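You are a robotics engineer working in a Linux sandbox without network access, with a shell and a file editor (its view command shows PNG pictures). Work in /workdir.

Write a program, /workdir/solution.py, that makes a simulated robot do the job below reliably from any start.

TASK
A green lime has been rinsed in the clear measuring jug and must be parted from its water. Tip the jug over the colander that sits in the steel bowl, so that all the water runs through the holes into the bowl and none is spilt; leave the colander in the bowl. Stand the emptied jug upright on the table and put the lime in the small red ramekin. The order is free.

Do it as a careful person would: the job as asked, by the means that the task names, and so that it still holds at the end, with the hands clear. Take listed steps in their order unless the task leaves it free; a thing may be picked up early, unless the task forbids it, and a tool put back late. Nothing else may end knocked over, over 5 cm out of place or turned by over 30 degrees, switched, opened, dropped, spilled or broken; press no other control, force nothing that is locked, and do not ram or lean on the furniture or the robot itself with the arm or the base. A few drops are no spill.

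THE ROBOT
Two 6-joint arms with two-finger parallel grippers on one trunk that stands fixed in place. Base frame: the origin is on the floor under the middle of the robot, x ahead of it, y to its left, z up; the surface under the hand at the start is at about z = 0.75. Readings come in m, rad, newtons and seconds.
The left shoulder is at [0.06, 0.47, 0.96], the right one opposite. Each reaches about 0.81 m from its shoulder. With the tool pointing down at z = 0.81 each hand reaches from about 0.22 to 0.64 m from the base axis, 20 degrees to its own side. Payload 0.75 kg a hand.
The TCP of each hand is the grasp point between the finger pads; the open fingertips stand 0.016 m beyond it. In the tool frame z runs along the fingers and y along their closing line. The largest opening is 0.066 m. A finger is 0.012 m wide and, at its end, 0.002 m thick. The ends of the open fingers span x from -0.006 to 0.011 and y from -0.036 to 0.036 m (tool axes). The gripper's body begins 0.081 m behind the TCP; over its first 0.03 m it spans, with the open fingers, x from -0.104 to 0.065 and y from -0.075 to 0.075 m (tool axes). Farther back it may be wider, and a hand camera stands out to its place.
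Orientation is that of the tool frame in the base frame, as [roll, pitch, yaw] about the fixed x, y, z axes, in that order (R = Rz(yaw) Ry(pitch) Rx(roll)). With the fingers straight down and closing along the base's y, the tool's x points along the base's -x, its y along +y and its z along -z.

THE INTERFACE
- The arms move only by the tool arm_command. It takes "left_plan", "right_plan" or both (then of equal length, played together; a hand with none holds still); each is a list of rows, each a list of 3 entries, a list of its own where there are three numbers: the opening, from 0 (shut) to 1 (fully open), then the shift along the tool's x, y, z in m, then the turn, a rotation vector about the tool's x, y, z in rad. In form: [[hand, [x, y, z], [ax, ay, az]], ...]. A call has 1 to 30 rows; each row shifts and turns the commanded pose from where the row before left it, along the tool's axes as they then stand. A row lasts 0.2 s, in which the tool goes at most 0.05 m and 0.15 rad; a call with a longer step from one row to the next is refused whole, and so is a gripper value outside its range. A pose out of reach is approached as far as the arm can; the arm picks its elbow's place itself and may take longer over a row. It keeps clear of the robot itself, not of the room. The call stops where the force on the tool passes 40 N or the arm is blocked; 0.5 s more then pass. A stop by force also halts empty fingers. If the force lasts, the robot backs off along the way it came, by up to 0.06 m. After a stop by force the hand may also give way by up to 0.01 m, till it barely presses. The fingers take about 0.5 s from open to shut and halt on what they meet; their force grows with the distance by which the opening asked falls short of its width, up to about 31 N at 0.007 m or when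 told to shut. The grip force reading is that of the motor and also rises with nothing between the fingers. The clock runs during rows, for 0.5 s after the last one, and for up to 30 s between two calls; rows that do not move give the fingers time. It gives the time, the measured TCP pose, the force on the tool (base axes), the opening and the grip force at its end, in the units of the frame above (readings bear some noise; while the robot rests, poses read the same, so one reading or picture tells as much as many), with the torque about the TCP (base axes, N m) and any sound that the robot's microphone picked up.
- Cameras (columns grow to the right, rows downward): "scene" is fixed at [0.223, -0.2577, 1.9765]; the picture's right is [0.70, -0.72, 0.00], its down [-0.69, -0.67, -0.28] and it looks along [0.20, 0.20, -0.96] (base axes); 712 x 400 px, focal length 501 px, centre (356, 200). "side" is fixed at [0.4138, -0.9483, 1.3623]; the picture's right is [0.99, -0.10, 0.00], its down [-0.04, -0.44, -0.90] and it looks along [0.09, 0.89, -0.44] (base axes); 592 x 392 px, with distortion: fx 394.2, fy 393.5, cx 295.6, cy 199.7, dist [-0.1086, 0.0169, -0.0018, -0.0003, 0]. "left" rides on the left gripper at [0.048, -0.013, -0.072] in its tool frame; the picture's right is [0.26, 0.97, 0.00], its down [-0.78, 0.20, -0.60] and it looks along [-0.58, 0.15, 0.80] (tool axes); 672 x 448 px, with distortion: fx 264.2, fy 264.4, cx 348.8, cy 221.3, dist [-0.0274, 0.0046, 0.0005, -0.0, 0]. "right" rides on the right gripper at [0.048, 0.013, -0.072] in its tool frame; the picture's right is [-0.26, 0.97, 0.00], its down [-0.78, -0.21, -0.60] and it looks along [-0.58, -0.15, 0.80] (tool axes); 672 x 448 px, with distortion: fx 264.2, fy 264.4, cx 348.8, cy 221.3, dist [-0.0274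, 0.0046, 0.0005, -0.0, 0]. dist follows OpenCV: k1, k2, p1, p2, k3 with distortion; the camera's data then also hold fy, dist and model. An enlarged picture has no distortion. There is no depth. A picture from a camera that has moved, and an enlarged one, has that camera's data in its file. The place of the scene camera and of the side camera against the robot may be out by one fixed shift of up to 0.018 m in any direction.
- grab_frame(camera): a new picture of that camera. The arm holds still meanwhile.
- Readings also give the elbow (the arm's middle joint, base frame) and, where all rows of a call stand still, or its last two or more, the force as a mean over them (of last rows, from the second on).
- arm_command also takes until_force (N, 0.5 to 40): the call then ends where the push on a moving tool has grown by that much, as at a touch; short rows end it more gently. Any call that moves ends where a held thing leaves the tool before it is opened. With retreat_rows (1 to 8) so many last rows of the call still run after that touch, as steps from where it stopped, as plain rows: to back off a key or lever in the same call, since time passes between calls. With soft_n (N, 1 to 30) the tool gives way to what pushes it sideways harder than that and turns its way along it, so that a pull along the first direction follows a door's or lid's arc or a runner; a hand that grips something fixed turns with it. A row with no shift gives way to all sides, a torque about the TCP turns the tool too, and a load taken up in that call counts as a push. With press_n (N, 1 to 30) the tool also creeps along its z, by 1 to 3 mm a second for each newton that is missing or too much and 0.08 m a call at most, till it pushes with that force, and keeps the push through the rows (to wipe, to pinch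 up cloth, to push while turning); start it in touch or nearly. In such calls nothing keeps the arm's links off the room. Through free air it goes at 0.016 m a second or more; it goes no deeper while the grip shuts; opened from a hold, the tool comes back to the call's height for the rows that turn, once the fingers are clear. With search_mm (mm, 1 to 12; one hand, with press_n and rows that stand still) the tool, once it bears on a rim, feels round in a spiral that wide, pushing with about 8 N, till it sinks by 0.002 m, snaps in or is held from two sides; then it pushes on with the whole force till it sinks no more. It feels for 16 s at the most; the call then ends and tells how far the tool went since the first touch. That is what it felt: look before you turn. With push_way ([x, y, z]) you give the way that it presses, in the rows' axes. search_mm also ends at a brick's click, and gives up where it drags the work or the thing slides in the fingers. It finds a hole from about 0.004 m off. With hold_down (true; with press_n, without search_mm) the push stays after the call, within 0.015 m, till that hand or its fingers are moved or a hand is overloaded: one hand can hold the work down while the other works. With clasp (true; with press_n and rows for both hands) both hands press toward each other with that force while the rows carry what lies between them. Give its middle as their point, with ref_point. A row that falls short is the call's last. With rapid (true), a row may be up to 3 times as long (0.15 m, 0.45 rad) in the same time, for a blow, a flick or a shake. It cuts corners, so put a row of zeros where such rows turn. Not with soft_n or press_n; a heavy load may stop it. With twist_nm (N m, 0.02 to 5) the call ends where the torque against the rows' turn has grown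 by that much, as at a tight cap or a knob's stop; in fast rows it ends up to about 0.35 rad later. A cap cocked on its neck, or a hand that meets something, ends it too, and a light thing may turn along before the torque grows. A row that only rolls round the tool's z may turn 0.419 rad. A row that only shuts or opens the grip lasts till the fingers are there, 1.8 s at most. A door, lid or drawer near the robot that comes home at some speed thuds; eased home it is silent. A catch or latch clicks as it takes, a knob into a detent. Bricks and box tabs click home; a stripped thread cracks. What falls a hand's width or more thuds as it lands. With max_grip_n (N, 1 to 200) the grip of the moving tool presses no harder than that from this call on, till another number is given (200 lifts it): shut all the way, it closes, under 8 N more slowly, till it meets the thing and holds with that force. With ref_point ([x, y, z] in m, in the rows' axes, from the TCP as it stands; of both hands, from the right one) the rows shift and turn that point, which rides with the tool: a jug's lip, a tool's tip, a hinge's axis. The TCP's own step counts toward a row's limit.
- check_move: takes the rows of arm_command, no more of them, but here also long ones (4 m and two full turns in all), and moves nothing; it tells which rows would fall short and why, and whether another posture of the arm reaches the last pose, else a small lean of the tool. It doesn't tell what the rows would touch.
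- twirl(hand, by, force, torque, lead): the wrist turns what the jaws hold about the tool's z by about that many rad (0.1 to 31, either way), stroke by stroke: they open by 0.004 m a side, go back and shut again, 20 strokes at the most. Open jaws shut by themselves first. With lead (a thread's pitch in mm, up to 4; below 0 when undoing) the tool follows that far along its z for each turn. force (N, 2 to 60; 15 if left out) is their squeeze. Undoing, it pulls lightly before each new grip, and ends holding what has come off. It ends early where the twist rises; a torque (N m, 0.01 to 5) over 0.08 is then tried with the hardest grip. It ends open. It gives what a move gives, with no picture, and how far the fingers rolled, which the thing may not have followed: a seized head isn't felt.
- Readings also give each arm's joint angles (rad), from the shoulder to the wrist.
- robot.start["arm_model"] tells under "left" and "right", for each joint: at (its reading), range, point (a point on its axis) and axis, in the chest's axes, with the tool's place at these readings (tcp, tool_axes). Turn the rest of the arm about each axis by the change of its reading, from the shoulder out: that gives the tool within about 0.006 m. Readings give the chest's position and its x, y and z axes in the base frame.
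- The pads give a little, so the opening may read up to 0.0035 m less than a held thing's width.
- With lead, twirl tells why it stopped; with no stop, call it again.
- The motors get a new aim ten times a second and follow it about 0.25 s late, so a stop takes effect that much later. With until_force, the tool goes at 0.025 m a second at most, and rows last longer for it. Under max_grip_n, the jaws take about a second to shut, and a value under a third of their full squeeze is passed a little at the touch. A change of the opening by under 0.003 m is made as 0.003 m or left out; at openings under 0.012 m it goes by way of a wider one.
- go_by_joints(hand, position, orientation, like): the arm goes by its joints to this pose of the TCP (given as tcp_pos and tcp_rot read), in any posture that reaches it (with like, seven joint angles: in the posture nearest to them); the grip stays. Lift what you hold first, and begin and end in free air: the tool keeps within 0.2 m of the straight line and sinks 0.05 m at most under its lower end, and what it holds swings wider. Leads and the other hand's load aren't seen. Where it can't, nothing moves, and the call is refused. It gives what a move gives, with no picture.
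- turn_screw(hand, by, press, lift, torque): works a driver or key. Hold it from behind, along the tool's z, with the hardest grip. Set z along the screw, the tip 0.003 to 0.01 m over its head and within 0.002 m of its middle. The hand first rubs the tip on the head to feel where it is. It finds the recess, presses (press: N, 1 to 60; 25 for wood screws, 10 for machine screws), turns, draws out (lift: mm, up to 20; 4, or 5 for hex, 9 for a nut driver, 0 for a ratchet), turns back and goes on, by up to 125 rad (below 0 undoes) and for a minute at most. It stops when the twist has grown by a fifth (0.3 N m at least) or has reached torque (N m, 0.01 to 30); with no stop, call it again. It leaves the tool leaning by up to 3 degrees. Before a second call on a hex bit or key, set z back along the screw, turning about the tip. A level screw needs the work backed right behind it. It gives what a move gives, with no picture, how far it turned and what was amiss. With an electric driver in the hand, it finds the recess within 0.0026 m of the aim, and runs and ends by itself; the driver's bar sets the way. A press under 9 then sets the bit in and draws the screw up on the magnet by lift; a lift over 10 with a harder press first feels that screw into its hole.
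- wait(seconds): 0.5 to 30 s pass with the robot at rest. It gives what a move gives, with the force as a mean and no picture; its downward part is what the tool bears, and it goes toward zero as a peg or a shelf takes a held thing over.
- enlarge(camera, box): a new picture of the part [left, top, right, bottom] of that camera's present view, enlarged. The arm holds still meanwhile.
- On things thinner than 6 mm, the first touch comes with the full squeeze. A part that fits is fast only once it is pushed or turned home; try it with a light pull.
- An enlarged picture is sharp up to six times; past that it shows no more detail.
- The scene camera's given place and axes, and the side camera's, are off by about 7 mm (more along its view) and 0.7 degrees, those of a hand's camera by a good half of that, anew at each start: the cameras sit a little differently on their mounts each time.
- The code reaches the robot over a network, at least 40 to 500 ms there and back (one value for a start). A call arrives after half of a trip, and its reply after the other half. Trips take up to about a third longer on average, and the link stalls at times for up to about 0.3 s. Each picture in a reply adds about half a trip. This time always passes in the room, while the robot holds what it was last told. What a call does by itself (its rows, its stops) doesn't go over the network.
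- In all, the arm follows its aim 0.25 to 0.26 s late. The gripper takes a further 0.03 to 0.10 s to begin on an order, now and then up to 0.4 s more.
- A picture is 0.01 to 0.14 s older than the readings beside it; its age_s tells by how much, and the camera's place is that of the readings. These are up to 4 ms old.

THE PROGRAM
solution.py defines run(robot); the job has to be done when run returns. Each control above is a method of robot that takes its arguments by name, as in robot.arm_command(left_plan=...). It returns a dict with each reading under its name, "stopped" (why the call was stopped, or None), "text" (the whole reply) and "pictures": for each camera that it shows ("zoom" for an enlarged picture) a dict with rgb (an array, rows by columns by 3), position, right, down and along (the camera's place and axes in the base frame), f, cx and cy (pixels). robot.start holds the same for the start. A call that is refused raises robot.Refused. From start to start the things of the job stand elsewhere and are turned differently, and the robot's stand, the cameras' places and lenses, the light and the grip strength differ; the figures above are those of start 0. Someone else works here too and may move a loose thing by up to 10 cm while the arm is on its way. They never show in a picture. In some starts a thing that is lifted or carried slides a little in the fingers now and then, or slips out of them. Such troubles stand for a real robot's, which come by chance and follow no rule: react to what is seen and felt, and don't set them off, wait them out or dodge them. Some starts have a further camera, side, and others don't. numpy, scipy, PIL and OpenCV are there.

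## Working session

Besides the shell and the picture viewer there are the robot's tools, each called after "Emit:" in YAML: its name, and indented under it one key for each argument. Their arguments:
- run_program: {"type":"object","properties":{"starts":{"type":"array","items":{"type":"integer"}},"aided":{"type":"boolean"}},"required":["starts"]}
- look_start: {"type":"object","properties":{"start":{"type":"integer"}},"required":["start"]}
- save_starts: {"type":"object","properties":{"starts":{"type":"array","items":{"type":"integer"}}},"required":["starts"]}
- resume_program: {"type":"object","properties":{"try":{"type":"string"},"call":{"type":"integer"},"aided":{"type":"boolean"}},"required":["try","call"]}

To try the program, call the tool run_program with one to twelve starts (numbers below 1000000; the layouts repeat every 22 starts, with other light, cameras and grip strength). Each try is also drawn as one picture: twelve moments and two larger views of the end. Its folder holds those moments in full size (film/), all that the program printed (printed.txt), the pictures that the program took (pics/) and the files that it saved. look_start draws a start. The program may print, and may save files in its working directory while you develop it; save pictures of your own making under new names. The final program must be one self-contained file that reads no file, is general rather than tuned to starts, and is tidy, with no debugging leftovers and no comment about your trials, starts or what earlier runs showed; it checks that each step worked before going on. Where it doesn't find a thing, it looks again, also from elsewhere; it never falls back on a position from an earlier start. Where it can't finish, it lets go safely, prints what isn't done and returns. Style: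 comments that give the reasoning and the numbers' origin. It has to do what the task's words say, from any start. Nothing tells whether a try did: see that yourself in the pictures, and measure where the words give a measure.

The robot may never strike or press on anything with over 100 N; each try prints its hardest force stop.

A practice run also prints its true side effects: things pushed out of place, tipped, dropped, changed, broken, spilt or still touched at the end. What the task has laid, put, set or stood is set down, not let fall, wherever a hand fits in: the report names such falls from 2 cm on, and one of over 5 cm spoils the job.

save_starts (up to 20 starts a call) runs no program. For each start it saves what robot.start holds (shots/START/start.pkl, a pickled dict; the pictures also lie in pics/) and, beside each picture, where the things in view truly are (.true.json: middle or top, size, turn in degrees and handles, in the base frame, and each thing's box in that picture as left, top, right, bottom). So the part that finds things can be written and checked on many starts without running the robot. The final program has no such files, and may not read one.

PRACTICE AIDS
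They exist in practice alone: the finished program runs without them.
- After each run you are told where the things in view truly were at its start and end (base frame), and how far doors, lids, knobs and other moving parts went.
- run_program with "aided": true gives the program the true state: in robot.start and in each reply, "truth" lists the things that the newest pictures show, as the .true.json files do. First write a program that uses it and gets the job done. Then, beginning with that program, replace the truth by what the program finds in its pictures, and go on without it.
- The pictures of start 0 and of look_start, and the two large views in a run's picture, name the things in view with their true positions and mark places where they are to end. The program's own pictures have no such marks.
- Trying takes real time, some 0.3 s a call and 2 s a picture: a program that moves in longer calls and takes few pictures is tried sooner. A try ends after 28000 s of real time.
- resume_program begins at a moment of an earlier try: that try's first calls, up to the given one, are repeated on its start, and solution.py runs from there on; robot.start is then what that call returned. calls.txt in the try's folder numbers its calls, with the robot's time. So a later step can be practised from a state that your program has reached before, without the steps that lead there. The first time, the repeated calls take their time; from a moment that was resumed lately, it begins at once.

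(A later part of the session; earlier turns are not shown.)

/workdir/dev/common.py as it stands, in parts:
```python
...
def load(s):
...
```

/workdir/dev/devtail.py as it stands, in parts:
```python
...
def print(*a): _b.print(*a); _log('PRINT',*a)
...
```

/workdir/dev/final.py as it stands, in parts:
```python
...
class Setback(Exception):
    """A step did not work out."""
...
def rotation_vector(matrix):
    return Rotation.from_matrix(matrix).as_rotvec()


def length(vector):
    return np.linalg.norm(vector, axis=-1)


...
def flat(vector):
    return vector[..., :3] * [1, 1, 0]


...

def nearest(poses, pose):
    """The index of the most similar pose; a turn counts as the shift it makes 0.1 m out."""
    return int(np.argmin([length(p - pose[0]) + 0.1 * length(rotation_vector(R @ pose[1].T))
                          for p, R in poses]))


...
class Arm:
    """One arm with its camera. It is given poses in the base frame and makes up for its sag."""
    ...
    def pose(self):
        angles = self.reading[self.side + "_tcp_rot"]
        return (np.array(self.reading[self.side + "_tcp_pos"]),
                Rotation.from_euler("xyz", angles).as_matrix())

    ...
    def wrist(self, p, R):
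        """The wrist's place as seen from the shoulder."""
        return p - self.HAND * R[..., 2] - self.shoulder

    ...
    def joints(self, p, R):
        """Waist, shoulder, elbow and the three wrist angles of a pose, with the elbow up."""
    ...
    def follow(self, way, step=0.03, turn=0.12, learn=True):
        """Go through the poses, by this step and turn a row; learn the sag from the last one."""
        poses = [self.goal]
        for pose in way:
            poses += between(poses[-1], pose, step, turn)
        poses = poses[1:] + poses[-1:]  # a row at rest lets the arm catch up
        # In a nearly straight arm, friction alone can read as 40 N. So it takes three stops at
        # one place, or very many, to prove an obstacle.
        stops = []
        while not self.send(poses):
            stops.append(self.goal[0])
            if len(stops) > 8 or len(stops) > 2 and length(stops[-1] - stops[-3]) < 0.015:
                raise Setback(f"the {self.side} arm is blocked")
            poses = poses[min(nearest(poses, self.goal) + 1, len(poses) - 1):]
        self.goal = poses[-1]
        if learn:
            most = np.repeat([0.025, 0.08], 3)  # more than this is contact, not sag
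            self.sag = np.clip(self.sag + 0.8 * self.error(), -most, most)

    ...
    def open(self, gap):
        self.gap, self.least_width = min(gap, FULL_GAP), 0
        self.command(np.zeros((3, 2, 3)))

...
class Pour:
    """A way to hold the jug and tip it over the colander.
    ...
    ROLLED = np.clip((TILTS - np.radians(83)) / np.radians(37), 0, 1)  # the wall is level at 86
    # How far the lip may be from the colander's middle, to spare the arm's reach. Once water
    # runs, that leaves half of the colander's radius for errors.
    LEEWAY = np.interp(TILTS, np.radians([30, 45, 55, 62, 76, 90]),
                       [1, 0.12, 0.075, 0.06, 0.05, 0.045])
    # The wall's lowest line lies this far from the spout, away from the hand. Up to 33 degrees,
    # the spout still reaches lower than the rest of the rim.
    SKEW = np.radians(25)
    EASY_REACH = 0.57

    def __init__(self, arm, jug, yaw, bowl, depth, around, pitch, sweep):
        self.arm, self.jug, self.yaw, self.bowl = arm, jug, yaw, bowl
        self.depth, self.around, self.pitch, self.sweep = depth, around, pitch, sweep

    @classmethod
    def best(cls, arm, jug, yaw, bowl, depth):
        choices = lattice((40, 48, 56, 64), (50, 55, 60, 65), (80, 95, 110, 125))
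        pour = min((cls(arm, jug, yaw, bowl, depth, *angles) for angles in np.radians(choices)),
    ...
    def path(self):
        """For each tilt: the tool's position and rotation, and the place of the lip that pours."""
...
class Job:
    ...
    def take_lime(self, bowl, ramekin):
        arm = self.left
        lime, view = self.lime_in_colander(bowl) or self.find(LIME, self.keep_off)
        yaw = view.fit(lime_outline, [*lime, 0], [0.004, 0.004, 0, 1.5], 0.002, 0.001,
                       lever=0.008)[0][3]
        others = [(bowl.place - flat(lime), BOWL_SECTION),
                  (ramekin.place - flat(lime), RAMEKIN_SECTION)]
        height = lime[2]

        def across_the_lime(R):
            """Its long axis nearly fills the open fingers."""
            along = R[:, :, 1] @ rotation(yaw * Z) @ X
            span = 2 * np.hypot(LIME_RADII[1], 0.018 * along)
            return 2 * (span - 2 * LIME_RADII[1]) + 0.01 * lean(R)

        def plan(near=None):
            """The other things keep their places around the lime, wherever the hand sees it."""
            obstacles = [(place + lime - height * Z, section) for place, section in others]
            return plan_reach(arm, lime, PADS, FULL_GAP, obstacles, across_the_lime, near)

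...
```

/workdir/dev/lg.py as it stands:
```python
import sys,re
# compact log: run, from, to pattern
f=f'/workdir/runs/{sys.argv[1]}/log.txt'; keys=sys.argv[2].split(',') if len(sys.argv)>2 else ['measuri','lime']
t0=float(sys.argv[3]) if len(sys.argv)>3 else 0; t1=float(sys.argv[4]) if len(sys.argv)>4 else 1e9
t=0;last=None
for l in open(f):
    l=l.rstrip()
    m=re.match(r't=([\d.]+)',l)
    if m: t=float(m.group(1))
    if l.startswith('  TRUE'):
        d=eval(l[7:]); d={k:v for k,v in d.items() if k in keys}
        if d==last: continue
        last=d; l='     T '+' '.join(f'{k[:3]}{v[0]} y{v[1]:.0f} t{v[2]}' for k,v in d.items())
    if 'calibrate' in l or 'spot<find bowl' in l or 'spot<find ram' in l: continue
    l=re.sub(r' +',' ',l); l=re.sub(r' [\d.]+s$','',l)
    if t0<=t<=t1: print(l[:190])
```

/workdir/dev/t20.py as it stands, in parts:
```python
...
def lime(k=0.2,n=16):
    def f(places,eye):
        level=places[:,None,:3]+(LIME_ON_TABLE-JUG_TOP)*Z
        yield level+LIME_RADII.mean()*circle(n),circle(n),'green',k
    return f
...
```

```bash
cd /workdir; python dev/lg.py 026_start54 measuri 0 110 | cut -c1-220 | grep -v "spot<find\|lime_near" | head -90; grep -c SHORT runs/026_*/log.txt
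```

```text
 T mea[0.431, -0.285, 0.822] y90 t0
t=5.9 l _swing<park p=[0.2881 0.5208 1.1175] e=[ 1.9 -0.8 2.5] [ 1.5 -0.3 0.1] sag=[ 2. -1. 2.] D=0.430 F=14 w=0.066
t=9.9 r _swing<park p=[ 0.2879 -0.5211 1.1179] e=[2.1 1.1 2.1] [-1.1 -0.3 -0.1] sag=[2. 1. 2.] D=0.430 F=16 w=0.066
t=18.4 r _swing<look_down p=[ 0.3884 -0.0514 1.0055] e=[-2.7 -1.1 1.2] [ 1.1 -0.2 0.1] sag=[-1. 0. 3.] D=0.552 F=26 w=0.066
 FIT v8 plan_pour<drain bowl_outline [0.459 0.003 0.893] score 0.36 err [-12. 23. 18.]
t=22.6 r _swing<look_down p=[ 0.3419 -0.2689 1.0199] e=[0.3 0.3 0. ] [-0.2 -0.1 -0.2] sag=[-0. 0. 3.] D=0.433 F=17 w=0.066
 FIT v9 measure_jug<plan_pour jug_outline [ 0.431 -0.284 0.895] score 0.41 err [ 0. 16. 0.]
 FIT v9 measure_jug<plan_pour rim_outline [ 0.4295 -0.2855 0.898 -1.6687] score 0.55 err [-2. 14. 3.]
t=25.6 r _swing<take_jug p=[ 0.3761 -0.2506 0.9743] e=[ 2.3 -0.8 1.3] [ 0. -0.2 0.3] sag=[ 2. -0. 4.] D=0.404 F=7 w=0.066
 FIT v10 measure_jug<take_jug jug_outline [ 0.4295 -0.2855 0.898 ] score 0.39 err [-2. 14. 3.]
 FIT v10 measure_jug<take_jug rim_outline [ 0.4295 -0.2885 0.895 -1.6687] score 0.56 err [-2. 11. 0.]
t=28.0 r take_jug<drain p=[ 0.3656 -0.2632 0.9482] e=[ 0.3 0.3 -1.6] [-0.1 0.1 -0.2] sag=[ 2. -0. 2.] D=0.331 F=15 w=0.066
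t=29.2 r take_jug<drain p=[ 0.3759 -0.2571 0.9185] e=[0.5 1.3 0.9] [ 0.4 -0.3 0.3] sag=[2. 1. 3.] D=0.329 F=7 w=0.066
t=30.8 r take_jug<drain p=[ 0.3979 -0.241 0.8657] e=[-0.6 -0.5 -0.7] [-0.1 0.2 -0.2] sag=[2. 1. 3.] D=0.334 F=13 w=0.066
 T mea[0.427, -0.276, 0.823] y93 t0
 GRIP right 0.0 0.0047 30.1
 T mea[0.426, -0.276, 0.833] y94 t2
t=34.2 r take_jug<drain p=[ 0.3972 -0.2411 0.8788] e=[ 0.1 -0.4 4.2] [-0. -0.5 0.4] sag=[2. 1. 6.] D=0.339 F=14 w=0.0043
 DEPTH v11 0.030 -> 0.030 true 0.027 score 0.59 gate 0.073 [ 40. 65. 125.]
 T mea[0.427, -0.276, 0.854] y94 t2
t=36.1 r take_jug<drain p=[ 0.3978 -0.2409 0.8994] e=[-0.5 -0.6 1.6] [-0.2 -0.2 0.1] sag=[2. 0. 8.] D=0.345 F=15 w=0.0043
 DEPTH v12 0.030 -> 0.030 true 0.028 score 0.57 gate 0.073 [ 40. 65. 125.]
 T mea[0.428, -0.278, 0.874] y94 t2
t=37.9 r take_jug<drain p=[ 0.3987 -0.2422 0.9191] e=[-1.4 0.7 -0.1] [ 0. 0.3 -0.2] sag=[1. 1. 8.] D=0.352 F=15 w=0.0043
 DEPTH v13 0.030 -> 0.030 true 0.028 score 0.56 gate 0.073 [ 40. 65. 125.]
 T mea[0.427, -0.277, 0.892] y94 t2
t=39.7 r take_jug<drain p=[ 0.3973 -0.2409 0.9373] e=[ 0. -0.6 -0.3] [ 0.1 -0. 0.1] sag=[1. 0. 7.] D=0.360 F=15 w=0.0043
 DEPTH v14 0.030 -> 0.030 true 0.028 score 0.53 gate 0.073 [ 40. 65. 125.]
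 T mea[0.427, -0.277, 0.909] y94 t2
t=41.5 r take_jug<drain p=[ 0.397 -0.2406 0.9544] e=[ 0.3 -0.9 0.6] [-0.1 0. -0.1] sag=[ 1. -0. 8.] D=0.368 F=14 w=0.0043
 DEPTH v15 0.030 -> 0.030 true 0.028 score 0.53 gate 0.073 [ 40. 65. 125.]
 T mea[0.427, -0.278, 0.928] y94 t2
t=43.5 r take_jug<drain p=[ 0.3971 -0.2411 0.9734] e=[ 0.2 -0.4 -0.4] [-0.1 0. -0.2] sag=[ 1. -1. 8.] D=0.377 F=15 w=0.0043
 DEPTH v16 0.030 -> 0.030 true 0.028 score 0.57 gate 0.073 [ 40. 65. 125.]
 T mea[0.428, -0.279, 0.945] y94 t2
t=45.5 r take_jug<drain p=[ 0.398 -0.2415 0.9906] e=[-0.7 0. 0.4] [ 0. -0.1 0.1] sag=[ 1. -1. 8.] D=0.386 F=14 w=0.0043
 T mea[0.428, -0.279, 0.946] y94 t2
 DEPTH v17 0.030 -> 0.030 true 0.028 score 0.53 gate 0.073 [ 40. 65. 125.]
 T mea[0.428, -0.279, 0.964] y93 t2
t=47.4 r take_jug<drain p=[ 0.3978 -0.2415 1.0094] e=[-0.5 0. -0.4] [0.1 0. 0.1] sag=[ 0. -1. 8.] D=0.397 F=15 w=0.0043
 DEPTH v18 0.030 -> 0.030 true 0.028 score 0.54 gate 0.073 [ 40. 65. 125.]
 T mea[0.428, -0.278, 0.981] y93 t2
t=49.3 r take_jug<drain p=[ 0.398 -0.241 1.0266] e=[-0.7 -0.5 0.4] [-0.1 0.1 -0. ] sag=[-0. -1. 8.] D=0.407 F=14 w=0.0043
 T mea[0.428, -0.278, 0.982] y93 t2
 DEPTH v19 0.030 -> 0.030 true 0.028 score 0.54 gate 0.073 [ 40. 65. 125.]
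 T mea[0.441, 0.105, 0.989] y83 t43
t=54.1 r tip_jug<drain p=[0.4242 0.106 1.0577] e=[-0.6 -0.6 9.8] [ 2. 0.2 -0.6] sag=[-1. -1. 16.] D=0.570 F=31 w=0.0043
 T mea[0.441, 0.106, 0.989] y83 t43
 DEPTH v20 0.030 -> 0.029 true 0.004 score 0.63 gate 0.074 [ 40. 65. 125.]
 T mea[0.441, 0.106, 0.989] y84 t43
 T mea[0.441, 0.106, 0.99] y84 t43
 FIT v22 tip_jug<drain bowl_outline [ 0.476 -0.015 0.875] score 0.47 err [5. 5. 0.]
 T mea[0.451, 0.13, 0.96] y73 t62
 STOPPED stopped in row 9 (right hand): the force on the tool passed its limit at 40 N (the readings are from after the stop); the commanded pose is now the measured one
 T mea[0.449, 0.132, 0.957] y71 t65
 STOPPED stopped in row 4 (right hand): the force on the tool passed its limit at 40 N (the readings are from after the stop); the commanded pose is now the measured one
 T mea[0.449, 0.133, 0.956] y69 t67
 STOPPED stopped in row 4 (right hand): the force on the tool passed its limit at 40 N (the readings are from after the stop); the commanded pose is now the measured one
PRINT Setback: the right arm is blocked.
 T mea[0.442, 0.1, 0.976] y85 t45
 STOPPED stopped in row 9 (right hand): the force on the tool passed its limit at 40 N (the readings are from after the stop); the commanded pose is now the measured one
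 T mea[0.449, 0.007, 1.0] y90 t35
t=65.7 r stand_jug<clear p=[0.4251 0.0163 1.0652] e=[-0.2 -3.4 -0.3] [-1.5 -0.2 0.4] sag=[-1. -4. 15.] D=0.538 F=19 w=0.0037
 T mea[0.429, -0.272, 0.985] y96 t9
t=69.2 r _swing<stand_jug p=[ 0.3955 -0.2395 1.0323] e=[ 1.8 -2. -4.3] [-2.4 0.1 0.3] sag=[ 1. -6. 12.] D=0.408 F=18 w=0.0037
 DEPTH v23 0.029 -> 0.029 true 0.026 score 0.26 gate 0.074 [ 40. 65. 125.]
 T mea[0.427, -0.273, 0.869] y97 t7
t=71.6 r stand_jug<clear p=[ 0.3934 -0.2395 0.9141] e=[ 3.9 -2. -3.1] [0.1 0.1 0. ] sag=[ 4. -7. 10.] D=0.349 F=5 w=0.0037
 T mea[0.429, -0.271, 0.85] y97 t7
t=72.8 r stand_jug<clear p=[ 0.3956 -0.2389 0.8959] e=[ 1.7 -2.6 0.1] [0.2 0.2 0.1] sag=[ 5. -9. 10.] D=0.344 F=5 w=0.0037
 T mea[0.43, -0.273, 0.844] y97 t7
t=74.0 r stand_jug<clear p=[ 0.3973 -0.2406 0.8899] e=[ 0. -0.9 0.1] [-0.3 -0.1 0.2] sag=[ 5. -9. 10.] D=0.342 F=6 w=0.0037
 T mea[0.43, -0.273, 0.839] y97 t7
t=75.2 r stand_jug<clear p=[ 0.3973 -0.2408 0.8851] e=[ 0. -0.7 -1.1] [-0.3 -0.1 0.2] sag=[ 5. -9. 10.] D=0.340 F=5 w=0.0037
 T mea[0.43, -0.272, 0.833] y97 t7
t=76.4 r stand_jug<clear p=[ 0.3978 -0.2405 0.8793] e=[-0.5 -1. -1.3] [-0.3 -0.1 0.2] sag=[ 5. -9. 10.] D=0.338 F=4 w=0.0037
 T mea[0.431, -0.271, 0.829] y97 t7
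t=77.6 r stand_jug<clear p=[ 0.3986 -0.2397 0.8749] e=[-1.3 -1.8 -2.9] [-0.5 0.2 0.1] sag=[ 5. -9. 10.] D=0.336 F=8 w=0.0037
 T mea[0.432, -0.27, 0.828] y97 t6
t=78.8 r stand_jug<clear p=[ 0.3997 -0.238 0.8731] e=[-2.4 -3.5 -7.1] [-0.9 0.8 0.1] sag=[ 5. -9. 10.] D=0.335 F=11 w=0.0037
 T mea[0.435, -0.261, 0.822] y98 t0
 GRIP right 0.025 0.0248 0.0
 GRIP right 0.066 0.0657 0.0
t=84.1 r stand_jug<clear p=[ 0.4035 -0.2388 0.9639] e=[-3.8 0.8 -3.9] [-0.9 0.8 -0.2] sag=[ 2. -9. 7.] D=0.374 F=10 w=0.0657
t=87.3 r _swing<park p=[ 0.2888 -0.5249 1.112 ] e=[1.2 4.9 8. ] [-0.9 0.7 -0.5] sag=[ 3. -5. 13.] D=0.430 F=10 w=0.0657
t=95.7 r _swing<look_down p=[ 0.3887 -0.056 1.0173] e=[ -3.2 0.8 -10.6] [ 1.4 -0.4 0.3] sag=[ 1. -4. 4.] D=0.550 F=26 w=0.0657
 FIT v30 plan_pour<drain bowl_outline [0.463 0.002 0.891] score 0.38 err [-8. 22. 16.]
t=99.6 r _swing<look_down p=[ 0.3512 -0.2463 1.0198] e=[ 1.7 -0.2 0.1] [-0.2 -0. -0.1] sag=[ 2. -4. 5.] D=0.451 F=18 w=0.0657
 FIT v31 measure_jug<plan_pour jug_outline [ 0.436 -0.259 0.895] score 0.39 err [-1. 17. 0.]
 FIT v31 measure_jug<plan_pour rim_outline [ 0.436 -0.262 0.898 -1.5 ] score 0.56 err [-1. 14. 3.]
runs/026_start25/log.txt:0
runs/026_start47/log.txt:0
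runs/026_start49/log.txt:0
runs/026_start50/log.txt:0
runs/026_start51/log.txt:0
runs/026_start52/log.txt:0
runs/026_start53/log.txt:39
runs/026_start54/log.txt:0
runs/026_start55/log.txt:0
runs/026_start56/log.txt:0
runs/026_start57/log.txt:0
runs/026_start58/log.txt:0
```

```bash
cd /workdir; grep -H "held_lime<grip_lime\|GRIP left 0.0 \|SHORT" runs/026_*/log.txt | cut -c9-170 | grep -v start53
```

```text
_start25/log.txt:  GRIP left 0.0 0.0511 13.4
_start25/log.txt:  FIT v37 held_lime<grip_lime lime_outline [0.004  0.     0.0077 2.0625] score 0.39  0.1s
_start25/log.txt:  GRIP left 0.0 0.0425 13.2
_start25/log.txt:  FIT v52 held_lime<grip_lime lime_outline [-0.0065  0.      0.0085  0.    ] score 0.46  0.1s
_start47/log.txt:  GRIP left 0.0 0.0458 12.4
_start47/log.txt:  FIT v37 held_lime<grip_lime lime_outline [0.0093 0.     0.0018 0.9375] score 0.33  0.1s
_start47/log.txt:  GRIP left 0.0 0.0428 11.4
_start47/log.txt:  FIT v73 held_lime<grip_lime lime_outline [0.0025 0.     0.0062 0.    ] score 0.48  0.1s
_start49/log.txt:  GRIP left 0.0 0.0439 15.1
_start49/log.txt:  FIT v37 held_lime<grip_lime lime_outline [-0.0035  0.      0.0077  0.0938] score 0.22  0.1s
_start50/log.txt:  GRIP left 0.0 0.042 12.6
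_start50/log.txt:  FIT v48 held_lime<grip_lime lime_outline [-0.0035  0.      0.004   0.2812] score 0.27  0.1s
_start50/log.txt:  GRIP left 0.0 0.0441 13.5
_start50/log.txt:  FIT v58 held_lime<grip_lime lime_outline [-0.002   0.      0.0085 -0.0938] score 0.39  0.1s
_start51/log.txt:  GRIP left 0.0 0.0435 12.3
_start51/log.txt:  FIT v37 held_lime<grip_lime lime_outline [-0.0005  0.      0.0063 -0.0938] score 0.38  0.1s
_start52/log.txt:  GRIP left 0.0 0.0454 12.7
_start52/log.txt:  FIT v37 held_lime<grip_lime lime_outline [-0.0013  0.      0.0123  0.2812] score 0.37  0.1s
_start52/log.txt:  GRIP left 0.0 0.0425 14.1
_start52/log.txt:  FIT v47 held_lime<grip_lime lime_outline [-0.0013  0.      0.0025 -0.375 ] score 0.48  0.1s
_start54/log.txt:  GRIP left 0.0 0.0468 12.4
_start54/log.txt:  FIT v59 held_lime<grip_lime lime_outline [ 0.001   0.      0.01   -0.0938] score 0.29  0.0s
_start55/log.txt:  GRIP left 0.0 0.0447 13.2
_start55/log.txt:  FIT v37 held_lime<grip_lime lime_outline [ 0.0047  0.      0.0168 -0.375 ] score 0.39  0.1s
_start55/log.txt:  GRIP left 0.0 0.043 13.6
_start55/log.txt:  FIT v38 held_lime<grip_lime lime_outline [ 0.0077  0.      0.007  -0.375 ] score 0.41  0.1s
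_start56/log.txt:  GRIP left 0.0 0.0435 13.4
_start56/log.txt:  FIT v37 held_lime<grip_lime lime_outline [-0.002  0.     0.01   0.   ] score 0.31  0.0s
_start56/log.txt:  GRIP left 0.0 0.0426 13.8
_start56/log.txt:  FIT v47 held_lime<grip_lime lime_outline [0.0033 0.     0.0115 0.1875] score 0.51  0.1s
_start57/log.txt:  GRIP left 0.0 0.0447 13.2
_start57/log.txt:  FIT v37 held_lime<grip_lime lime_outline [0.0025 0.     0.01   0.1875] score 0.40  0.1s
_start57/log.txt:  GRIP left 0.0 0.0442 13.1
_start57/log.txt:  FIT v47 held_lime<grip_lime lime_outline [ 0.0003  0.      0.0047 -0.0938] score 0.45  0.1s
_start58/log.txt:  GRIP left 0.0 0.0434 13.8
_start58/log.txt:  FIT v37 held_lime<grip_lime lime_outline [0.0003 0.     0.0085 0.    ] score 0.40  0.1s
```

```bash
cd /workdir; python dev/lg.py 026_start47 lime,colande 214 240 | cut -c1-200 | grep -v "spot<find\|lime_near" | head -40; python dev/lg.py 026_start54 measuri 99 150 | cut -c1-220 | grep -v "spot<find\|lime_near\|take_jug\| T mea" | head -40; grep -c STOPPED runs/02[016]_*/log.txt | grep -v ":0"; cat dev/t11.py
```

```text
t=214.8 l _swing<look_down p=[0.3654 0.0921 1.0134] e=[-1.2 -1.9 6.5] [-1.3 -0.2 -0.2] sag=[-1. -1. 7.] D=0.552 F=23 w=0.066
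 FIT v70 take_lime<serve lime_outline [0.42 0.047 0.776] score 0.61 err [-12. -22. 4.]
 PLAN body 0.002 fingers -0.007 D 0.507 lean 21 roll 65 pref 0.004
t=218.7 l _swing<take_lime p=[0.4179 0.0493 0.9171] e=[ 2.1 -1.8 3. ] [-0.5 -0.2 -0. ] sag=[ 1. -3. 9.] D=0.528 F=7 w=0.066
 T lim[0.432, 0.069, 0.772] y-110 t111 col[0.408, -0.089, 0.839] y84 t27
t=220.2 l take_lime<serve p=[0.4242 0.0532 0.8549] e=[-4.2 -5.7 -4.8] [ 0.1 0.5 -0.5] sag=[-3. -7. 5.] D=0.513 F=11 w=0.066
 FIT v71 look_closely<take_lime lime_outline [0.432 0.0605 0.782 1.375 ] score 0.44 err [ 0. -9. 10.]
 PLAN body 0.002 fingers -0.008 D 0.505 lean 21 roll 65 pref 0.004
 T lim[0.432, 0.069, 0.772] y-110 t111 col[0.414, -0.086, 0.841] y87 t34
t=221.6 l take_lime<serve p=[0.4287 0.0592 0.8274] e=[3.3 1.8 3.7] [-0.1 -0.5 0.4] sag=[ 0. -6. 8.] D=0.508 F=6 w=0.066
 T lim[0.432, 0.069, 0.772] y-110 t111 col[0.41, -0.118, 0.832] y86 t13
 FIT v72 look_closely<take_lime lime_outline [0.4328 0.0628 0.782 1.375 ] score 0.59 err [ 1. -6. 10.]
 T lim[0.432, 0.069, 0.772] y-110 t111 col[0.406, -0.137, 0.824] y86 t1
t=223.0 l grip_lime<take_lime p=[0.4303 0.0614 0.8106] e=[2.5 1.8 0.5] [-0.1 -0.2 0.4] sag=[ 2. -4. 8.] D=0.505 F=7 w=0.066
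t=224.3 l grip_lime<take_lime p=[0.4317 0.0641 0.7857] e=[ 1.1 -0.9 0.4] [ 0.4 -0. 0.1] sag=[ 2. -4. 8.] D=0.504 F=8 w=0.066
 T lim[0.431, 0.069, 0.772] y-110 t110 col[0.406, -0.137, 0.824] y86 t1
 GRIP left 0.0 0.0428 11.4
 FIT v73 held_lime<grip_lime lime_outline [0.0025 0. 0.0062 0. ] score 0.48
 T lim[0.439, 0.066, 0.939] y-108 t110 col[0.406, -0.137, 0.824] y86 t1
t=228.9 l take_lime<serve p=[0.4362 0.061 0.9531] e=[-3.4 2.2 6.9] [ 0.1 -0.2 -0.4] sag=[-1. -2. 14.] D=0.538 F=10 w=0.0428
 PLAN body 0.021 fingers 0.026 D 0.407 lean 0 roll 0 pref 0.000
 T lim[0.391, 0.288, 0.961] y-58 t110 col[0.406, -0.137, 0.824] y86 t1
t=232.5 l _swing<place_lime p=[0.3933 0.2753 0.9686] e=[ 1.3 3.6 -8.6] [0.8 0.2 0.5] sag=[0. 0. 7.] D=0.434 F=17 w=0.0428
 FIT v74 place_lime<serve ramekin_outline [0.342 0.1595 0.796 ] score 0.57 err [ -3. -21. 0.]
 FIT v74 place_lime<serve ramekin_outline [0.343 0.1645 0.808 ] score 0.67 err [ -2. -16. 12.]
 FIT v74 held_lime<place_lime lime_outline [0.0085 0. 0.007 0. ] score 0.44
 PLAN body 0.025 fingers 0.035 D 0.427 lean 0 roll -15 pref 0.000
 T lim[0.349, 0.175, 0.909] y-45 t108 col[0.406, -0.137, 0.824] y86 t1
t=234.8 l place_lime<serve p=[0.3502 0.1627 0.9172] e=[-0. -2.7 -0.2] [-0.5 0.1 -0.1] sag=[ 0. -2. 7.] D=0.453 F=17 w=0.0428
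 FIT v75 place_lime<serve ramekin_outline [0.338 0.1655 0.796 ] score 0.59 err [ -7. -15. 0.]
 FIT v75 held_lime<place_lime lime_outline [0.0085 0. 0.0078 0. ] score 0.48
 T lim[0.343, 0.177, 0.838] y-46 t108 col[0.406, -0.137, 0.824] y86 t1
t=236.6 l place_lime<serve p=[0.3454 0.1648 0.8462] e=[-0.2 -3.8 -0.4] [-0. 0.1 -0.1] sag=[ 0. -5. 7.] D=0.429 F=7 w=0.0428
 FIT v76 place_lime<serve ramekin_outline [0.339 0.1715 0.795 ] score 0.57 err [-6. -9. -1.]
 FIT v76 held_lime<place_lime lime_outline [0.0078 0. 0.0078 0.0938] score 0.47
 T lim[0.341, 0.179, 0.813] y-46 t108 col[0.406, -0.137, 0.824] y86 t1
t=238.0 l place_lime<serve p=[0.344 0.1672 0.8208] e=[ 1.6 0.2 -1. ] [-0. 0.1 -0.1] sag=[ 1. -5. 6.] D=0.420 F=7 w=0.0428
 T lim[0.342, 0.18, 0.787] y-47 t109 col[0.406, -0.137, 0.824] y86 t1
t=239.2 l place_lime<serve p=[0.3449 0.1679 0.795 ] e=[ 0.7 -0.5 -0.2] [-0. 0.1 -0.1] sag=[ 1. -5. 6.] D=0.418 F=6 w=0.0428
 T lim[0.338, 0.183, 0.78] y-49 t111 col[0.406, -0.137, 0.824] y86 t1
t=99.6 r _swing<look_down p=[ 0.3512 -0.2463 1.0198] e=[ 1.7 -0.2 0.1] [-0.2 -0. -0.1] sag=[ 2. -4. 5.] D=0.451 F=18 w=0.0657
 FIT v31 measure_jug<plan_pour jug_outline [ 0.436 -0.259 0.895] score 0.39 err [-1. 17. 0.]
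 FIT v31 measure_jug<plan_pour rim_outline [ 0.436 -0.262 0.898 -1.5 ] score 0.56 err [-1. 14. 3.]
 GRIP right 0.0 0.004 30.6
 DEPTH v33 0.030 -> 0.029 true 0.028 score 0.59 gate 0.072 [48. 65. 95.]
 DEPTH v34 0.029 -> 0.029 true 0.027 score 0.59 gate 0.072 [48. 65. 95.]
 DEPTH v35 0.029 -> 0.029 true 0.027 score 0.59 gate 0.072 [48. 65. 95.]
 DEPTH v36 0.029 -> 0.029 true 0.027 score 0.58 gate 0.072 [48. 65. 95.]
 DEPTH v37 0.029 -> 0.029 true 0.026 score 0.59 gate 0.072 [48. 65. 95.]
 DEPTH v38 0.029 -> 0.029 true 0.027 score 0.58 gate 0.072 [48. 65. 95.]
 DEPTH v39 0.029 -> 0.029 true 0.027 score 0.58 gate 0.072 [48. 65. 95.]
 DEPTH v40 0.029 -> 0.029 true 0.028 score 0.59 gate 0.072 [48. 65. 95.]
 DEPTH v41 0.029 -> 0.029 true 0.028 score 0.58 gate 0.072 [48. 65. 95.]
t=130.2 r tip_jug<drain p=[0.3732 0.0814 1.0712] e=[-4.5 -0.3 -4.9] [1.7 0.8 0.2] sag=[-2. -5. 6.] D=0.570 F=35 w=0.0028
 DEPTH v42 0.029 -> 0.028 true 0.008 score 0.75 gate 0.073 [48. 65. 95.]
 FIT v44 tip_jug<drain bowl_outline [ 0.476 -0.015 0.875] score 0.44 err [5. 5. 0.]
t=135.7 r tip_jug<drain p=[0.4227 0.0541 1.0274] e=[ 2.4 -2.3 0.4] [ 0.3 -0.2 -0.4] sag=[ 0. -7. 6.] D=0.556 F=4 w=0.0025
t=141.7 r tip_jug<drain p=[0.4804 0.0017 1.0327] e=[ 0.6 -1.1 -2.6] [-0.5 0.5 0.1] sag=[ 1. -8. 4.] D=0.562 F=24 w=0.0025
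runs/020_start21/log.txt:1
runs/021_start25/log.txt:6
runs/026_start52/log.txt:1
runs/026_start54/log.txt:4
import sys,time; sys.path.insert(0,'/workdir/dev')
from common import load
from final import *
np.set_printoptions(precision=3,suppress=True,linewidth=220)
class Rb: Refused=Exception
for s in range(22):
    d,T,B=load(s); r=Rb(); r.start=d; arm=Arm(r,'right')
    jug=np.array(T['measuring jug']['centre'])+[0,-0.015,0]; jug[2]=JUG_TOP
    bowl=jug+[0.04,0.28,-0.02]
    t=time.time(); P=Pour.best(arm,jug,-np.pi/2,bowl,0.03); t=time.time()-t
    p,R,lips=P.path(); q=arm.joints(p,R); qg=arm.joints(*P.grasp()); g0=0
    print(s,jug[:2],np.degrees([P.around,P.pitch,P.sweep]),'depth %.3f gate %.3f/%.3f'%(P.depth,g0,P.gate()),'D',np.round(1000*length(arm.wrist(p,R))[[3,6,9,11,13]]),'off',np.round(1000*length(flat(lips-bowl))[[4,6,9,11,13]]),'z',np.round(1000*lips[[6,9,11,13],2]),'q4 %.2f %.2f..%.2f q3 %.1f..%.1f q5 %.1f..%.1f'%(qg[4],q[:,4].min(),q[:,4].max(),q[:,3].min(),q[:,3].max(),q[:,5].min(),q[:,5].max()),'%.1fs'%t)
```

```bash
cd /workdir; cat > /tmp/t.py <<'E'
import sys,time; sys.path.insert(0,'/workdir/dev')
from common import load
from final import *
np.set_printoptions(precision=3,suppress=True,linewidth=220)
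class Rb: Refused=Exception
d,T,B=load(10); r=Rb(); r.start=d; arm=Arm(r,'right')
P=Pour(arm,np.array([ 0.4295,-0.2885,0.895]),-1.6687,np.array([0.459,0.003,0.893]),0.029,*np.radians([40,65,125]))
p,R,lips=P.path(); q=arm.joints(p,R)
print(np.round(1000*length(arm.wrist(p,R)))); print(np.degrees(q)); print(length(flat(lips-P.bowl)))
E
python /tmp/t.py; python dev/t11.py; grep -h "tip_jug<drain p=" runs/02[016]_*/log.txt | sed 's/.*D=/D=/' | awk '{print $1,$2}' | sort | awk '{printf "%s %s | ",$1,$2} END{print ""}'
```

```text
[408. 476. 538. 570. 570. 551. 534. 518. 505. 495. 482. 473. 474. 479.]
[[ 34.053 -84.676  95.355   0.176  54.322  -0.408]
 [ 42.657 -70.898  76.388   9.844  53.706   9.385]
 [ 48.181 -54.777  54.624  18.882  50.671  16.709]
 [ 52.226 -42.37   39.594  28.302  42.929  20.793]
 [ 49.672 -39.144  39.677  45.338  36.98    9.235]
 [ 47.893 -41.641  49.026  65.632  32.636  -8.484]
 [ 46.163 -42.687  56.472  87.526  33.004 -27.903]
 [ 44.524 -42.493  62.422 105.971  37.477 -43.93 ]
 [ 43.016 -41.167  67.014 119.27   44.562 -54.793]
 [ 41.807 -41.373  70.329 125.018  49.022 -51.717]
 [ 40.827 -42.331  74.434 129.63   53.891 -47.514]
 [ 39.39  -42.36   77.46  133.028  59.799 -40.798]
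 [ 37.685 -40.268  76.918 134.49   64.842 -33.167]
 [ 35.907 -37.242  75.44  135.865  70.703 -24.079]]
[0.364 0.237 0.109 0.023 0.02  0.02  0.02  0.02  0.02  0.02  0.02  0.02  0.02  0.02 ]
0 [ 0.38  -0.193] [ 40.  65. 125.] depth 0.030 gate 0.000/0.073 D [570. 570. 539. 517. 523.] off [37. 17. 20. 20. 20.] z [950. 912. 912. 912.] q4 0.43 0.59..1.13 q3 -0.1..2.4 q5 -0.8..0.4 0.1s
1 [ 0.38  -0.198] [ 40.  65. 125.] depth 0.030 gate 0.000/0.073 D [570. 570. 535. 512. 519.] off [33. 19. 20. 20. 20.] z [950. 912. 912. 912.] q4 0.43 0.59..1.14 q3 -0.1..2.4 q5 -0.8..0.4 0.1s
2 [ 0.384 -0.25 ] [ 40.  65. 110.] depth 0.030 gate 0.000/0.073 D [570. 547. 522. 507. 522.] off [19. 20. 20. 20. 20.] z [950. 912. 912. 912.] q4 0.38 0.86..1.35 q3 -0.0..2.1 q5 -0.7..0.1 0.1s
3 [ 0.38  -0.342] [56. 65. 80.] depth 0.030 gate 0.000/0.070 D [523. 514. 512. 507. 528.] off [20. 20. 20. 20. 20.] z [950. 912. 912. 918.] q4 0.46 1.04..1.83 q3 0.3..1.9 q5 -1.0..-0.2 0.1s
4 [ 0.38  -0.204] [ 40.  65. 125.] depth 0.030 gate 0.000/0.073 D [570. 568. 530. 508. 514.] off [29. 20. 20. 20. 20.] z [950. 912. 912. 912.] q4 0.42 0.59..1.15 q3 -0.1..2.4 q5 -0.8..0.4 0.1s
5 [ 0.467 -0.25 ] [ 40.  65. 125.] depth 0.030 gate 0.000/0.073 D [570. 570. 547. 524. 530.] off [44. 17. 20. 20. 20.] z [950. 912. 912. 912.] q4 0.46 0.59..1.11 q3 0.0..2.3 q5 -0.7..0.4 0.1s
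6 [ 0.482 -0.2  ] [ 56.  60. 125.] depth 0.030 gate 0.000/0.071 D [570. 570. 570. 550. 551.] off [56. 30. 18. 20. 20.] z [950. 912. 912. 916.] q4 0.44 0.53..1.00 q3 0.2..2.6 q5 -1.2..-0.1 0.1s
7 [ 0.38  -0.125] [ 56.  65. 125.] depth 0.030 gate 0.000/0.070 D [570. 570. 570. 562. 565.] off [72. 43. 19. 20. 20.] z [950. 912. 912. 918.] q4 0.48 0.62..1.04 q3 0.0..2.5 q5 -1.1..0.0 0.1s
8 [ 0.43  -0.267] [ 48.  65. 110.] depth 0.030 gate 0.000/0.072 D [570. 554. 530. 513. 526.] off [19. 20. 20. 20. 20.] z [950. 912. 912. 915.] q4 0.42 0.89..1.35 q3 0.1..2.2 q5 -0.9..-0.2 0.1s
9 [ 0.38  -0.131] [ 48.  65. 125.] depth 0.030 gate 0.000/0.072 D [570. 570. 570. 562. 566.] off [75. 44. 19. 20. 20.] z [950. 912. 912. 915.] q4 0.49 0.60..1.01 q3 -0.1..2.4 q5 -0.9..0.2 0.1s
10 [ 0.431 -0.3  ] [ 48.  65. 125.] depth 0.030 gate 0.000/0.072 D [570. 516. 480. 457. 462.] off [20. 20. 20. 20. 20.] z [950. 912. 912. 915.] q4 0.42 0.57..1.30 q3 0.2..2.4 q5 -1.2..0.1 0.1s
11 [ 0.541 -0.2  ] [ 56.  55. 125.] depth 0.030 gate 0.000/0.072 D [570. 572. 570. 570. 570.] off [75. 55. 32. 17. 18.] z [950. 912. 912. 914.] q4 0.46 0.45..0.91 q3 0.3..2.6 q5 -1.3..-0.1 0.1s
12 [ 0.38 -0.34] [56. 65. 80.] depth 0.030 gate 0.000/0.070 D [524. 515. 513. 508. 529.] off [20. 20. 20. 20. 20.] z [950. 912. 912. 918.] q4 0.45 1.04..1.82 q3 0.3..1.9 q5 -1.0..-0.2 0.1s
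13 [ 0.43 -0.24] [ 40.  65. 125.] depth 0.030 gate 0.000/0.073 D [570. 569. 531. 508. 514.] off [29. 20. 20. 20. 20.] z [950. 912. 912. 912.] q4 0.42 0.59..1.15 q3 0.0..2.4 q5 -0.8..0.4 0.1s
14 [ 0.366 -0.25 ] [40. 65. 95.] depth 0.030 gate 0.000/0.073 D [570. 557. 546. 539. 561.] off [20. 20. 20. 20. 20.] z [950. 912. 912. 912.] q4 0.36 0.93..1.52 q3 -0.1..2.0 q5 -0.6..0.1 0.1s
15 [ 0.43  -0.176] [ 48.  65. 125.] depth 0.030 gate 0.000/0.072 D [570. 570. 570. 551. 556.] off [66. 35. 18. 20. 20.] z [950. 912. 912. 915.] q4 0.48 0.60..1.05 q3 0.0..2.4 q5 -0.9..0.2 0.1s
16 [ 0.344 -0.2  ] [ 40.  65. 110.] depth 0.030 gate 0.000/0.073 D [570. 566. 541. 526. 541.] off [25. 20. 20. 20. 20.] z [950. 912. 912. 912.] q4 0.41 0.87..1.31 q3 -0.1..2.1 q5 -0.7..0.3 0.0s
17 [ 0.38  -0.179] [ 40.  65. 125.] depth 0.030 gate 0.000/0.073 D [570. 570. 551. 528. 534.] off [48. 19. 20. 20. 20.] z [950. 912. 912. 912.] q4 0.45 0.59..1.10 q3 -0.1..2.3 q5 -0.7..0.4 0.0s
18 [ 0.38  -0.282] [48. 65. 95.] depth 0.030 gate 0.000/0.072 D [560. 534. 522. 513. 533.] off [20. 20. 20. 20. 20.] z [950. 912. 912. 915.] q4 0.36 0.95..1.58 q3 0.1..2.0 q5 -0.9..-0.1 0.1s
19 [ 0.478 -0.25 ] [ 40.  65. 125.] depth 0.030 gate 0.000/0.073 D [570. 570. 554. 531. 537.] off [51. 21. 20. 20. 20.] z [950. 912. 912. 912.] q4 0.48 0.59..1.09 q3 0.1..2.3 q5 -0.7..0.4 0.1s
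20 [ 0.43  -0.335] [48. 65. 95.] depth 0.030 gate 0.000/0.072 D [553. 527. 515. 506. 526.] off [20. 20. 20. 20. 20.] z [950. 912. 912. 915.] q4 0.44 0.99..1.59 q3 0.2..2.0 q5 -0.9..-0.2 0.1s
21 [ 0.377 -0.35 ] [56. 65. 80.] depth 0.030 gate 0.000/0.070 D [515. 506. 504. 499. 521.] off [20. 20. 20. 20. 20.] z [950. 912. 912. 918.] q4 0.46 1.05..1.84 q3 0.3..1.9 q5 -1.0..-0.2 0.1s
D=0.506 F=18 | D=0.511 F=22 | D=0.512 F=22 | D=0.513 F=22 | D=0.514 F=20 | D=0.514 F=21 | D=0.514 F=22 | D=0.515 F=21 | D=0.515 F=21 | D=0.516 F=22 | D=0.517 F=22 | D=0.518 F=6 | D=0.519 F=21 | D=0.520 F=15 | D=0.520 F=15 | D=0.521 F=19 | D=0.522 F=21 | D=0.522 F=21 | D=0.523 F=20 | D=0.523 F=22 | D=0.523 F=24 | D=0.524 F=24 | D=0.524 F=24 | D=0.524 F=24 | D=0.524 F=6 | D=0.524 F=6 | D=0.525 F=14 | D=0.525 F=19 | D=0.525 F=23 | D=0.525 F=6 | D=0.525 F=9 | D=0.526 F=15 | D=0.526 F=6 | D=0.527 F=22 | D=0.529 F=22 | D=0.530 F=22 | D=0.530 F=24 | D=0.530 F=4 | D=0.531 F=21 | D=0.531 F=22 | D=0.531 F=22 | D=0.531 F=23 | D=0.532 F=23 | D=0.532 F=25 | D=0.534 F=7 | D=0.535 F=6 | D=0.536 F=22 | D=0.536 F=22 | D=0.537 F=22 | D=0.537 F=23 | D=0.537 F=23 | D=0.537 F=7 | D=0.538 F=22 | D=0.538 F=24 | D=0.538 F=7 | D=0.538 F=8 | D=0.539 F=23 | D=0.540 F=5 | D=0.541 F=8 | D=0.543 F=12 | D=0.544 F=20 | D=0.546 F=22 | D=0.548 F=21 | D=0.548 F=6 | D=0.549 F=6 | D=0.556 F=4 | D=0.557 F=29 | D=0.558 F=30 | D=0.558 F=30 | D=0.558 F=32 | D=0.559 F=30 | D=0.561 F=23 | D=0.562 F=24 | D=0.562 F=30 | D=0.563 F=30 | D=0.563 F=30 | D=0.563 F=6 | D=0.570 F=10 | D=0.570 F=16 | D=0.570 F=17 | D=0.570 F=19 | D=0.570 F=22 | D=0.570 F=23 | D=0.570 F=23 | D=0.570 F=26 | D=0.570 F=26 | D=0.570 F=27 | D=0.570 F=27 | D=0.570 F=28 | D=0.570 F=28 | D=0.570 F=28 | D=0.570 F=29 | D=0.570 F=29 | D=0.570 F=29 | D=0.570 F=30 | D=0.570 F=31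 | D=0.570 F=31 | D=0.570 F=32 | D=0.570 F=32 | D=0.570 F=33 | D=0.570 F=33 | D=0.570 F=33 | D=0.570 F=34 | D=0.570 F=34 | D=0.570 F=35 | D=0.570 F=35 | D=0.570 F=6 | D=0.570 F=6 | D=0.570 F=8 | 
```

```bash
cd /workdir; python - <<'E'
s=open('dev/final.py').read()
def rep(a,b):
    global s
    assert s.count(a)==1,(s.count(a),a)
    s=s.replace(a,b)
rep('''def nearest(poses, pose):
    """The index of the most similar pose; a turn counts as the shift it makes 0.1 m out."""
    return int(np.argmin([length(p - pose[0]) + 0.1 * length(rotation_vector(R @ pose[1].T))
                          for p, R in poses]))
''','''def apart(a, b):
    """How much two poses differ; a turn counts as the shift that it makes 0.1 m out."""
    return length(a[0] - b[0]) + 0.1 * length(rotation_vector(a[1] @ b[1].T))


def nearest(poses, pose):
    return int(np.argmin([apart(other, pose) for other in poses]))
''')
rep('''            stops.append(self.goal[0])
            if len(stops) > 8 or len(stops) > 2 and length(stops[-1] - stops[-3]) < 0.015:''','''            stops.append(self.goal)
            if len(stops) > 10 or len(stops) > 2 and apart(stops[-1], stops[-3]) < 0.01:''')
rep("    EASY_REACH = 0.57\n","    EASY_REACH = 0.56  # beyond it, the joints' friction reads as over 30 N, near the force stop\n")
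rep('''        height = lime[2]

''','''        height = lime[2]
        if 0.08 < length(flat(lime - bowl.place)) < 0.18:  # the colander's handles reach to 0.15
            raise Setback("the lime lies too close to the bowl for the hand")

''')
open('dev/final.py','w').write(s)
E
python dev/t11.py | cut -c1-170; grep -h "lime_in_colander" runs/02[016]_*/log.txt runs/017*/log.txt| awk '{for(i=1;i<=NF;i++) if($i=="score") print $(i+1)}' | sort -n | tr '\n' ' '
```

```text
0 [ 0.38  -0.193] [ 40.  65. 125.] depth 0.030 gate 0.000/0.073 D [560. 560. 539. 517. 523.] off [47. 18. 20. 20. 20.] z [950. 912. 912. 912.] q4 0.43 0.58..1.13 q3 -0.1.
1 [ 0.38  -0.198] [ 40.  65. 125.] depth 0.030 gate 0.000/0.073 D [560. 560. 535. 512. 519.] off [43. 17. 20. 20. 20.] z [950. 912. 912. 912.] q4 0.43 0.58..1.14 q3 -0.1.
2 [ 0.384 -0.25 ] [ 40.  65. 110.] depth 0.030 gate 0.000/0.073 D [560. 547. 522. 507. 522.] off [21. 20. 20. 20. 20.] z [950. 912. 912. 912.] q4 0.38 0.86..1.35 q3 -0.0.
3 [ 0.38  -0.342] [56. 65. 80.] depth 0.030 gate 0.000/0.070 D [523. 514. 512. 507. 528.] off [20. 20. 20. 20. 20.] z [950. 912. 912. 918.] q4 0.46 1.04..1.83 q3 0.3..1.9
4 [ 0.38  -0.204] [ 40.  65. 125.] depth 0.030 gate 0.000/0.073 D [560. 560. 530. 508. 514.] off [38. 17. 20. 20. 20.] z [950. 912. 912. 912.] q4 0.42 0.58..1.15 q3 -0.1.
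5 [ 0.467 -0.25 ] [ 40.  65. 125.] depth 0.030 gate 0.000/0.073 D [560. 560. 547. 524. 530.] off [54. 22. 20. 20. 20.] z [950. 912. 912. 912.] q4 0.46 0.58..1.11 q3 0.0..
6 [ 0.482 -0.2  ] [ 56.  60. 125.] depth 0.030 gate 0.000/0.071 D [560. 560. 560. 550. 551.] off [66. 39. 18. 20. 20.] z [950. 912. 912. 916.] q4 0.44 0.52..1.00 q3 0.2..
7 [ 0.38  -0.125] [ 64.  65. 125.] depth 0.030 gate 0.000/0.067 D [560. 560. 560. 560. 560.] off [75. 48. 24. 20. 20.] z [950. 912. 912. 926.] q4 0.48 0.65..1.09 q3 0.1..
8 [ 0.43  -0.267] [ 48.  65. 110.] depth 0.030 gate 0.000/0.072 D [560. 554. 530. 513. 526.] off [23. 20. 20. 20. 20.] z [950. 912. 912. 915.] q4 0.42 0.87..1.35 q3 0.1..
9 [ 0.38  -0.131] [ 56.  65. 125.] depth 0.030 gate 0.000/0.070 D [560. 560. 560. 557. 560.] off [75. 47. 21. 20. 20.] z [950. 912. 912. 918.] q4 0.47 0.62..1.06 q3 0.0..
10 [ 0.431 -0.3  ] [48. 65. 95.] depth 0.030 gate 0.000/0.072 D [560. 553. 541. 531. 551.] off [21. 20. 20. 20. 20.] z [950. 912. 912. 915.] q4 0.42 0.97..1.54 q3 0.2..2.
11 [ 0.541 -0.2  ] [ 56.  55. 125.] depth 0.030 gate 0.000/0.072 D [560. 572. 560. 560. 560.] off [75. 55. 41. 20. 21.] z [950. 912. 912. 914.] q4 0.46 0.45..0.91 q3 0.3.
12 [ 0.38 -0.34] [56. 65. 80.] depth 0.030 gate 0.000/0.070 D [524. 515. 513. 508. 529.] off [20. 20. 20. 20. 20.] z [950. 912. 912. 918.] q4 0.45 1.04..1.82 q3 0.3..1.9 
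13 [ 0.43 -0.24] [ 48.  65. 125.] depth 0.030 gate 0.000/0.072 D [560. 560. 525. 501. 506.] off [29. 20. 20. 20. 20.] z [950. 912. 912. 915.] q4 0.43 0.59..1.19 q3 0.1..2
14 [ 0.366 -0.25 ] [ 40.  65. 110.] depth 0.030 gate 0.000/0.073 D [560. 537. 512. 497. 512.] off [19. 20. 20. 20. 20.] z [950. 912. 912. 912.] q4 0.36 0.85..1.38 q3 -0.1
15 [ 0.43  -0.176] [ 48.  65. 125.] depth 0.030 gate 0.000/0.072 D [560. 560. 560. 551. 556.] off [75. 44. 19. 20. 20.] z [950. 912. 912. 915.] q4 0.48 0.59..1.05 q3 0.0.
16 [ 0.344 -0.2  ] [ 40.  65. 125.] depth 0.030 gate 0.000/0.073 D [560. 553. 515. 492. 498.] off [25. 20. 20. 20. 20.] z [950. 912. 912. 912.] q4 0.41 0.58..1.19 q3 -0.1
17 [ 0.38  -0.179] [ 40.  65. 125.] depth 0.030 gate 0.000/0.073 D [560. 560. 551. 528. 534.] off [58. 25. 20. 20. 20.] z [950. 912. 912. 912.] q4 0.45 0.58..1.10 q3 -0.1
18 [ 0.38  -0.282] [48. 65. 95.] depth 0.030 gate 0.000/0.072 D [560. 534. 522. 513. 533.] off [20. 20. 20. 20. 20.] z [950. 912. 912. 915.] q4 0.36 0.95..1.58 q3 0.1..2.
19 [ 0.478 -0.25 ] [ 48.  65. 125.] depth 0.030 gate 0.000/0.072 D [560. 560. 548. 524. 529.] off [50. 22. 20. 20. 20.] z [950. 912. 912. 915.] q4 0.49 0.59..1.13 q3 0.1.
20 [ 0.43  -0.335] [48. 65. 95.] depth 0.030 gate 0.000/0.072 D [553. 527. 515. 506. 526.] off [20. 20. 20. 20. 20.] z [950. 912. 912. 915.] q4 0.44 0.99..1.59 q3 0.2..2.
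21 [ 0.377 -0.35 ] [56. 65. 80.] depth 0.030 gate 0.000/0.070 D [515. 506. 504. 499. 521.] off [20. 20. 20. 20. 20.] z [950. 912. 912. 918.] q4 0.46 1.05..1.84 q3 0.3..1.
0.09 0.09 0.09 0.09 0.10 0.10 0.10 0.11 0.11 0.12 0.12 0.12 0.12 0.12 0.12 0.12 0.12 0.12 0.12 0.12 0.12 0.12 0.12 0.12 0.13 0.13 0.13 0.13 0.13 0.13 0.13 0.13 0.14 0.14 0.14 0.14 0.14 0.14 0.14 0.14 0.14 0.14 0.14 0.14 0.14 0.14 0.14 0.14 0.14 0.14 0.14 0.14 0.15 0.15 0.15 0.15 0.15 0.15 0.15 0.15 0.15 0.15 0.15 0.15 0.15 0.15 0.47 0.47 0.52 0.52 0.52 0.54 0.54 0.54 0.54 0.54 0.55 0.55 0.55 0.55 0.55 0.55 0.56 0.56 0.56 0.57 0.57 0.57 0.57 0.57 0.57 0.57 0.57 0.58 0.58 0.58 0.58 0.59 0.59 0.59 0.59 0.59 0.59 0.59 0.59 0.59 0.60 0.60 0.60 0.60 0.61 0.61 0.61 0.61 0.61 0.61 0.61 0.62 0.62 0.62 0.62 0.62 0.62 0.62 0.63 0.63 0.63 0.63 0.63 0.63 0.63 0.64 0.64 0.64 0.64 0.64 0.64 0.64 0.64 0.64 0.64 0.64 0.65 0.65 0.65 0.65 0.65 0.65 0.65 0.66 0.67 0.67 0.67 0.67 0.68 0.68 0.68 0.69 0.69 0.69 
```

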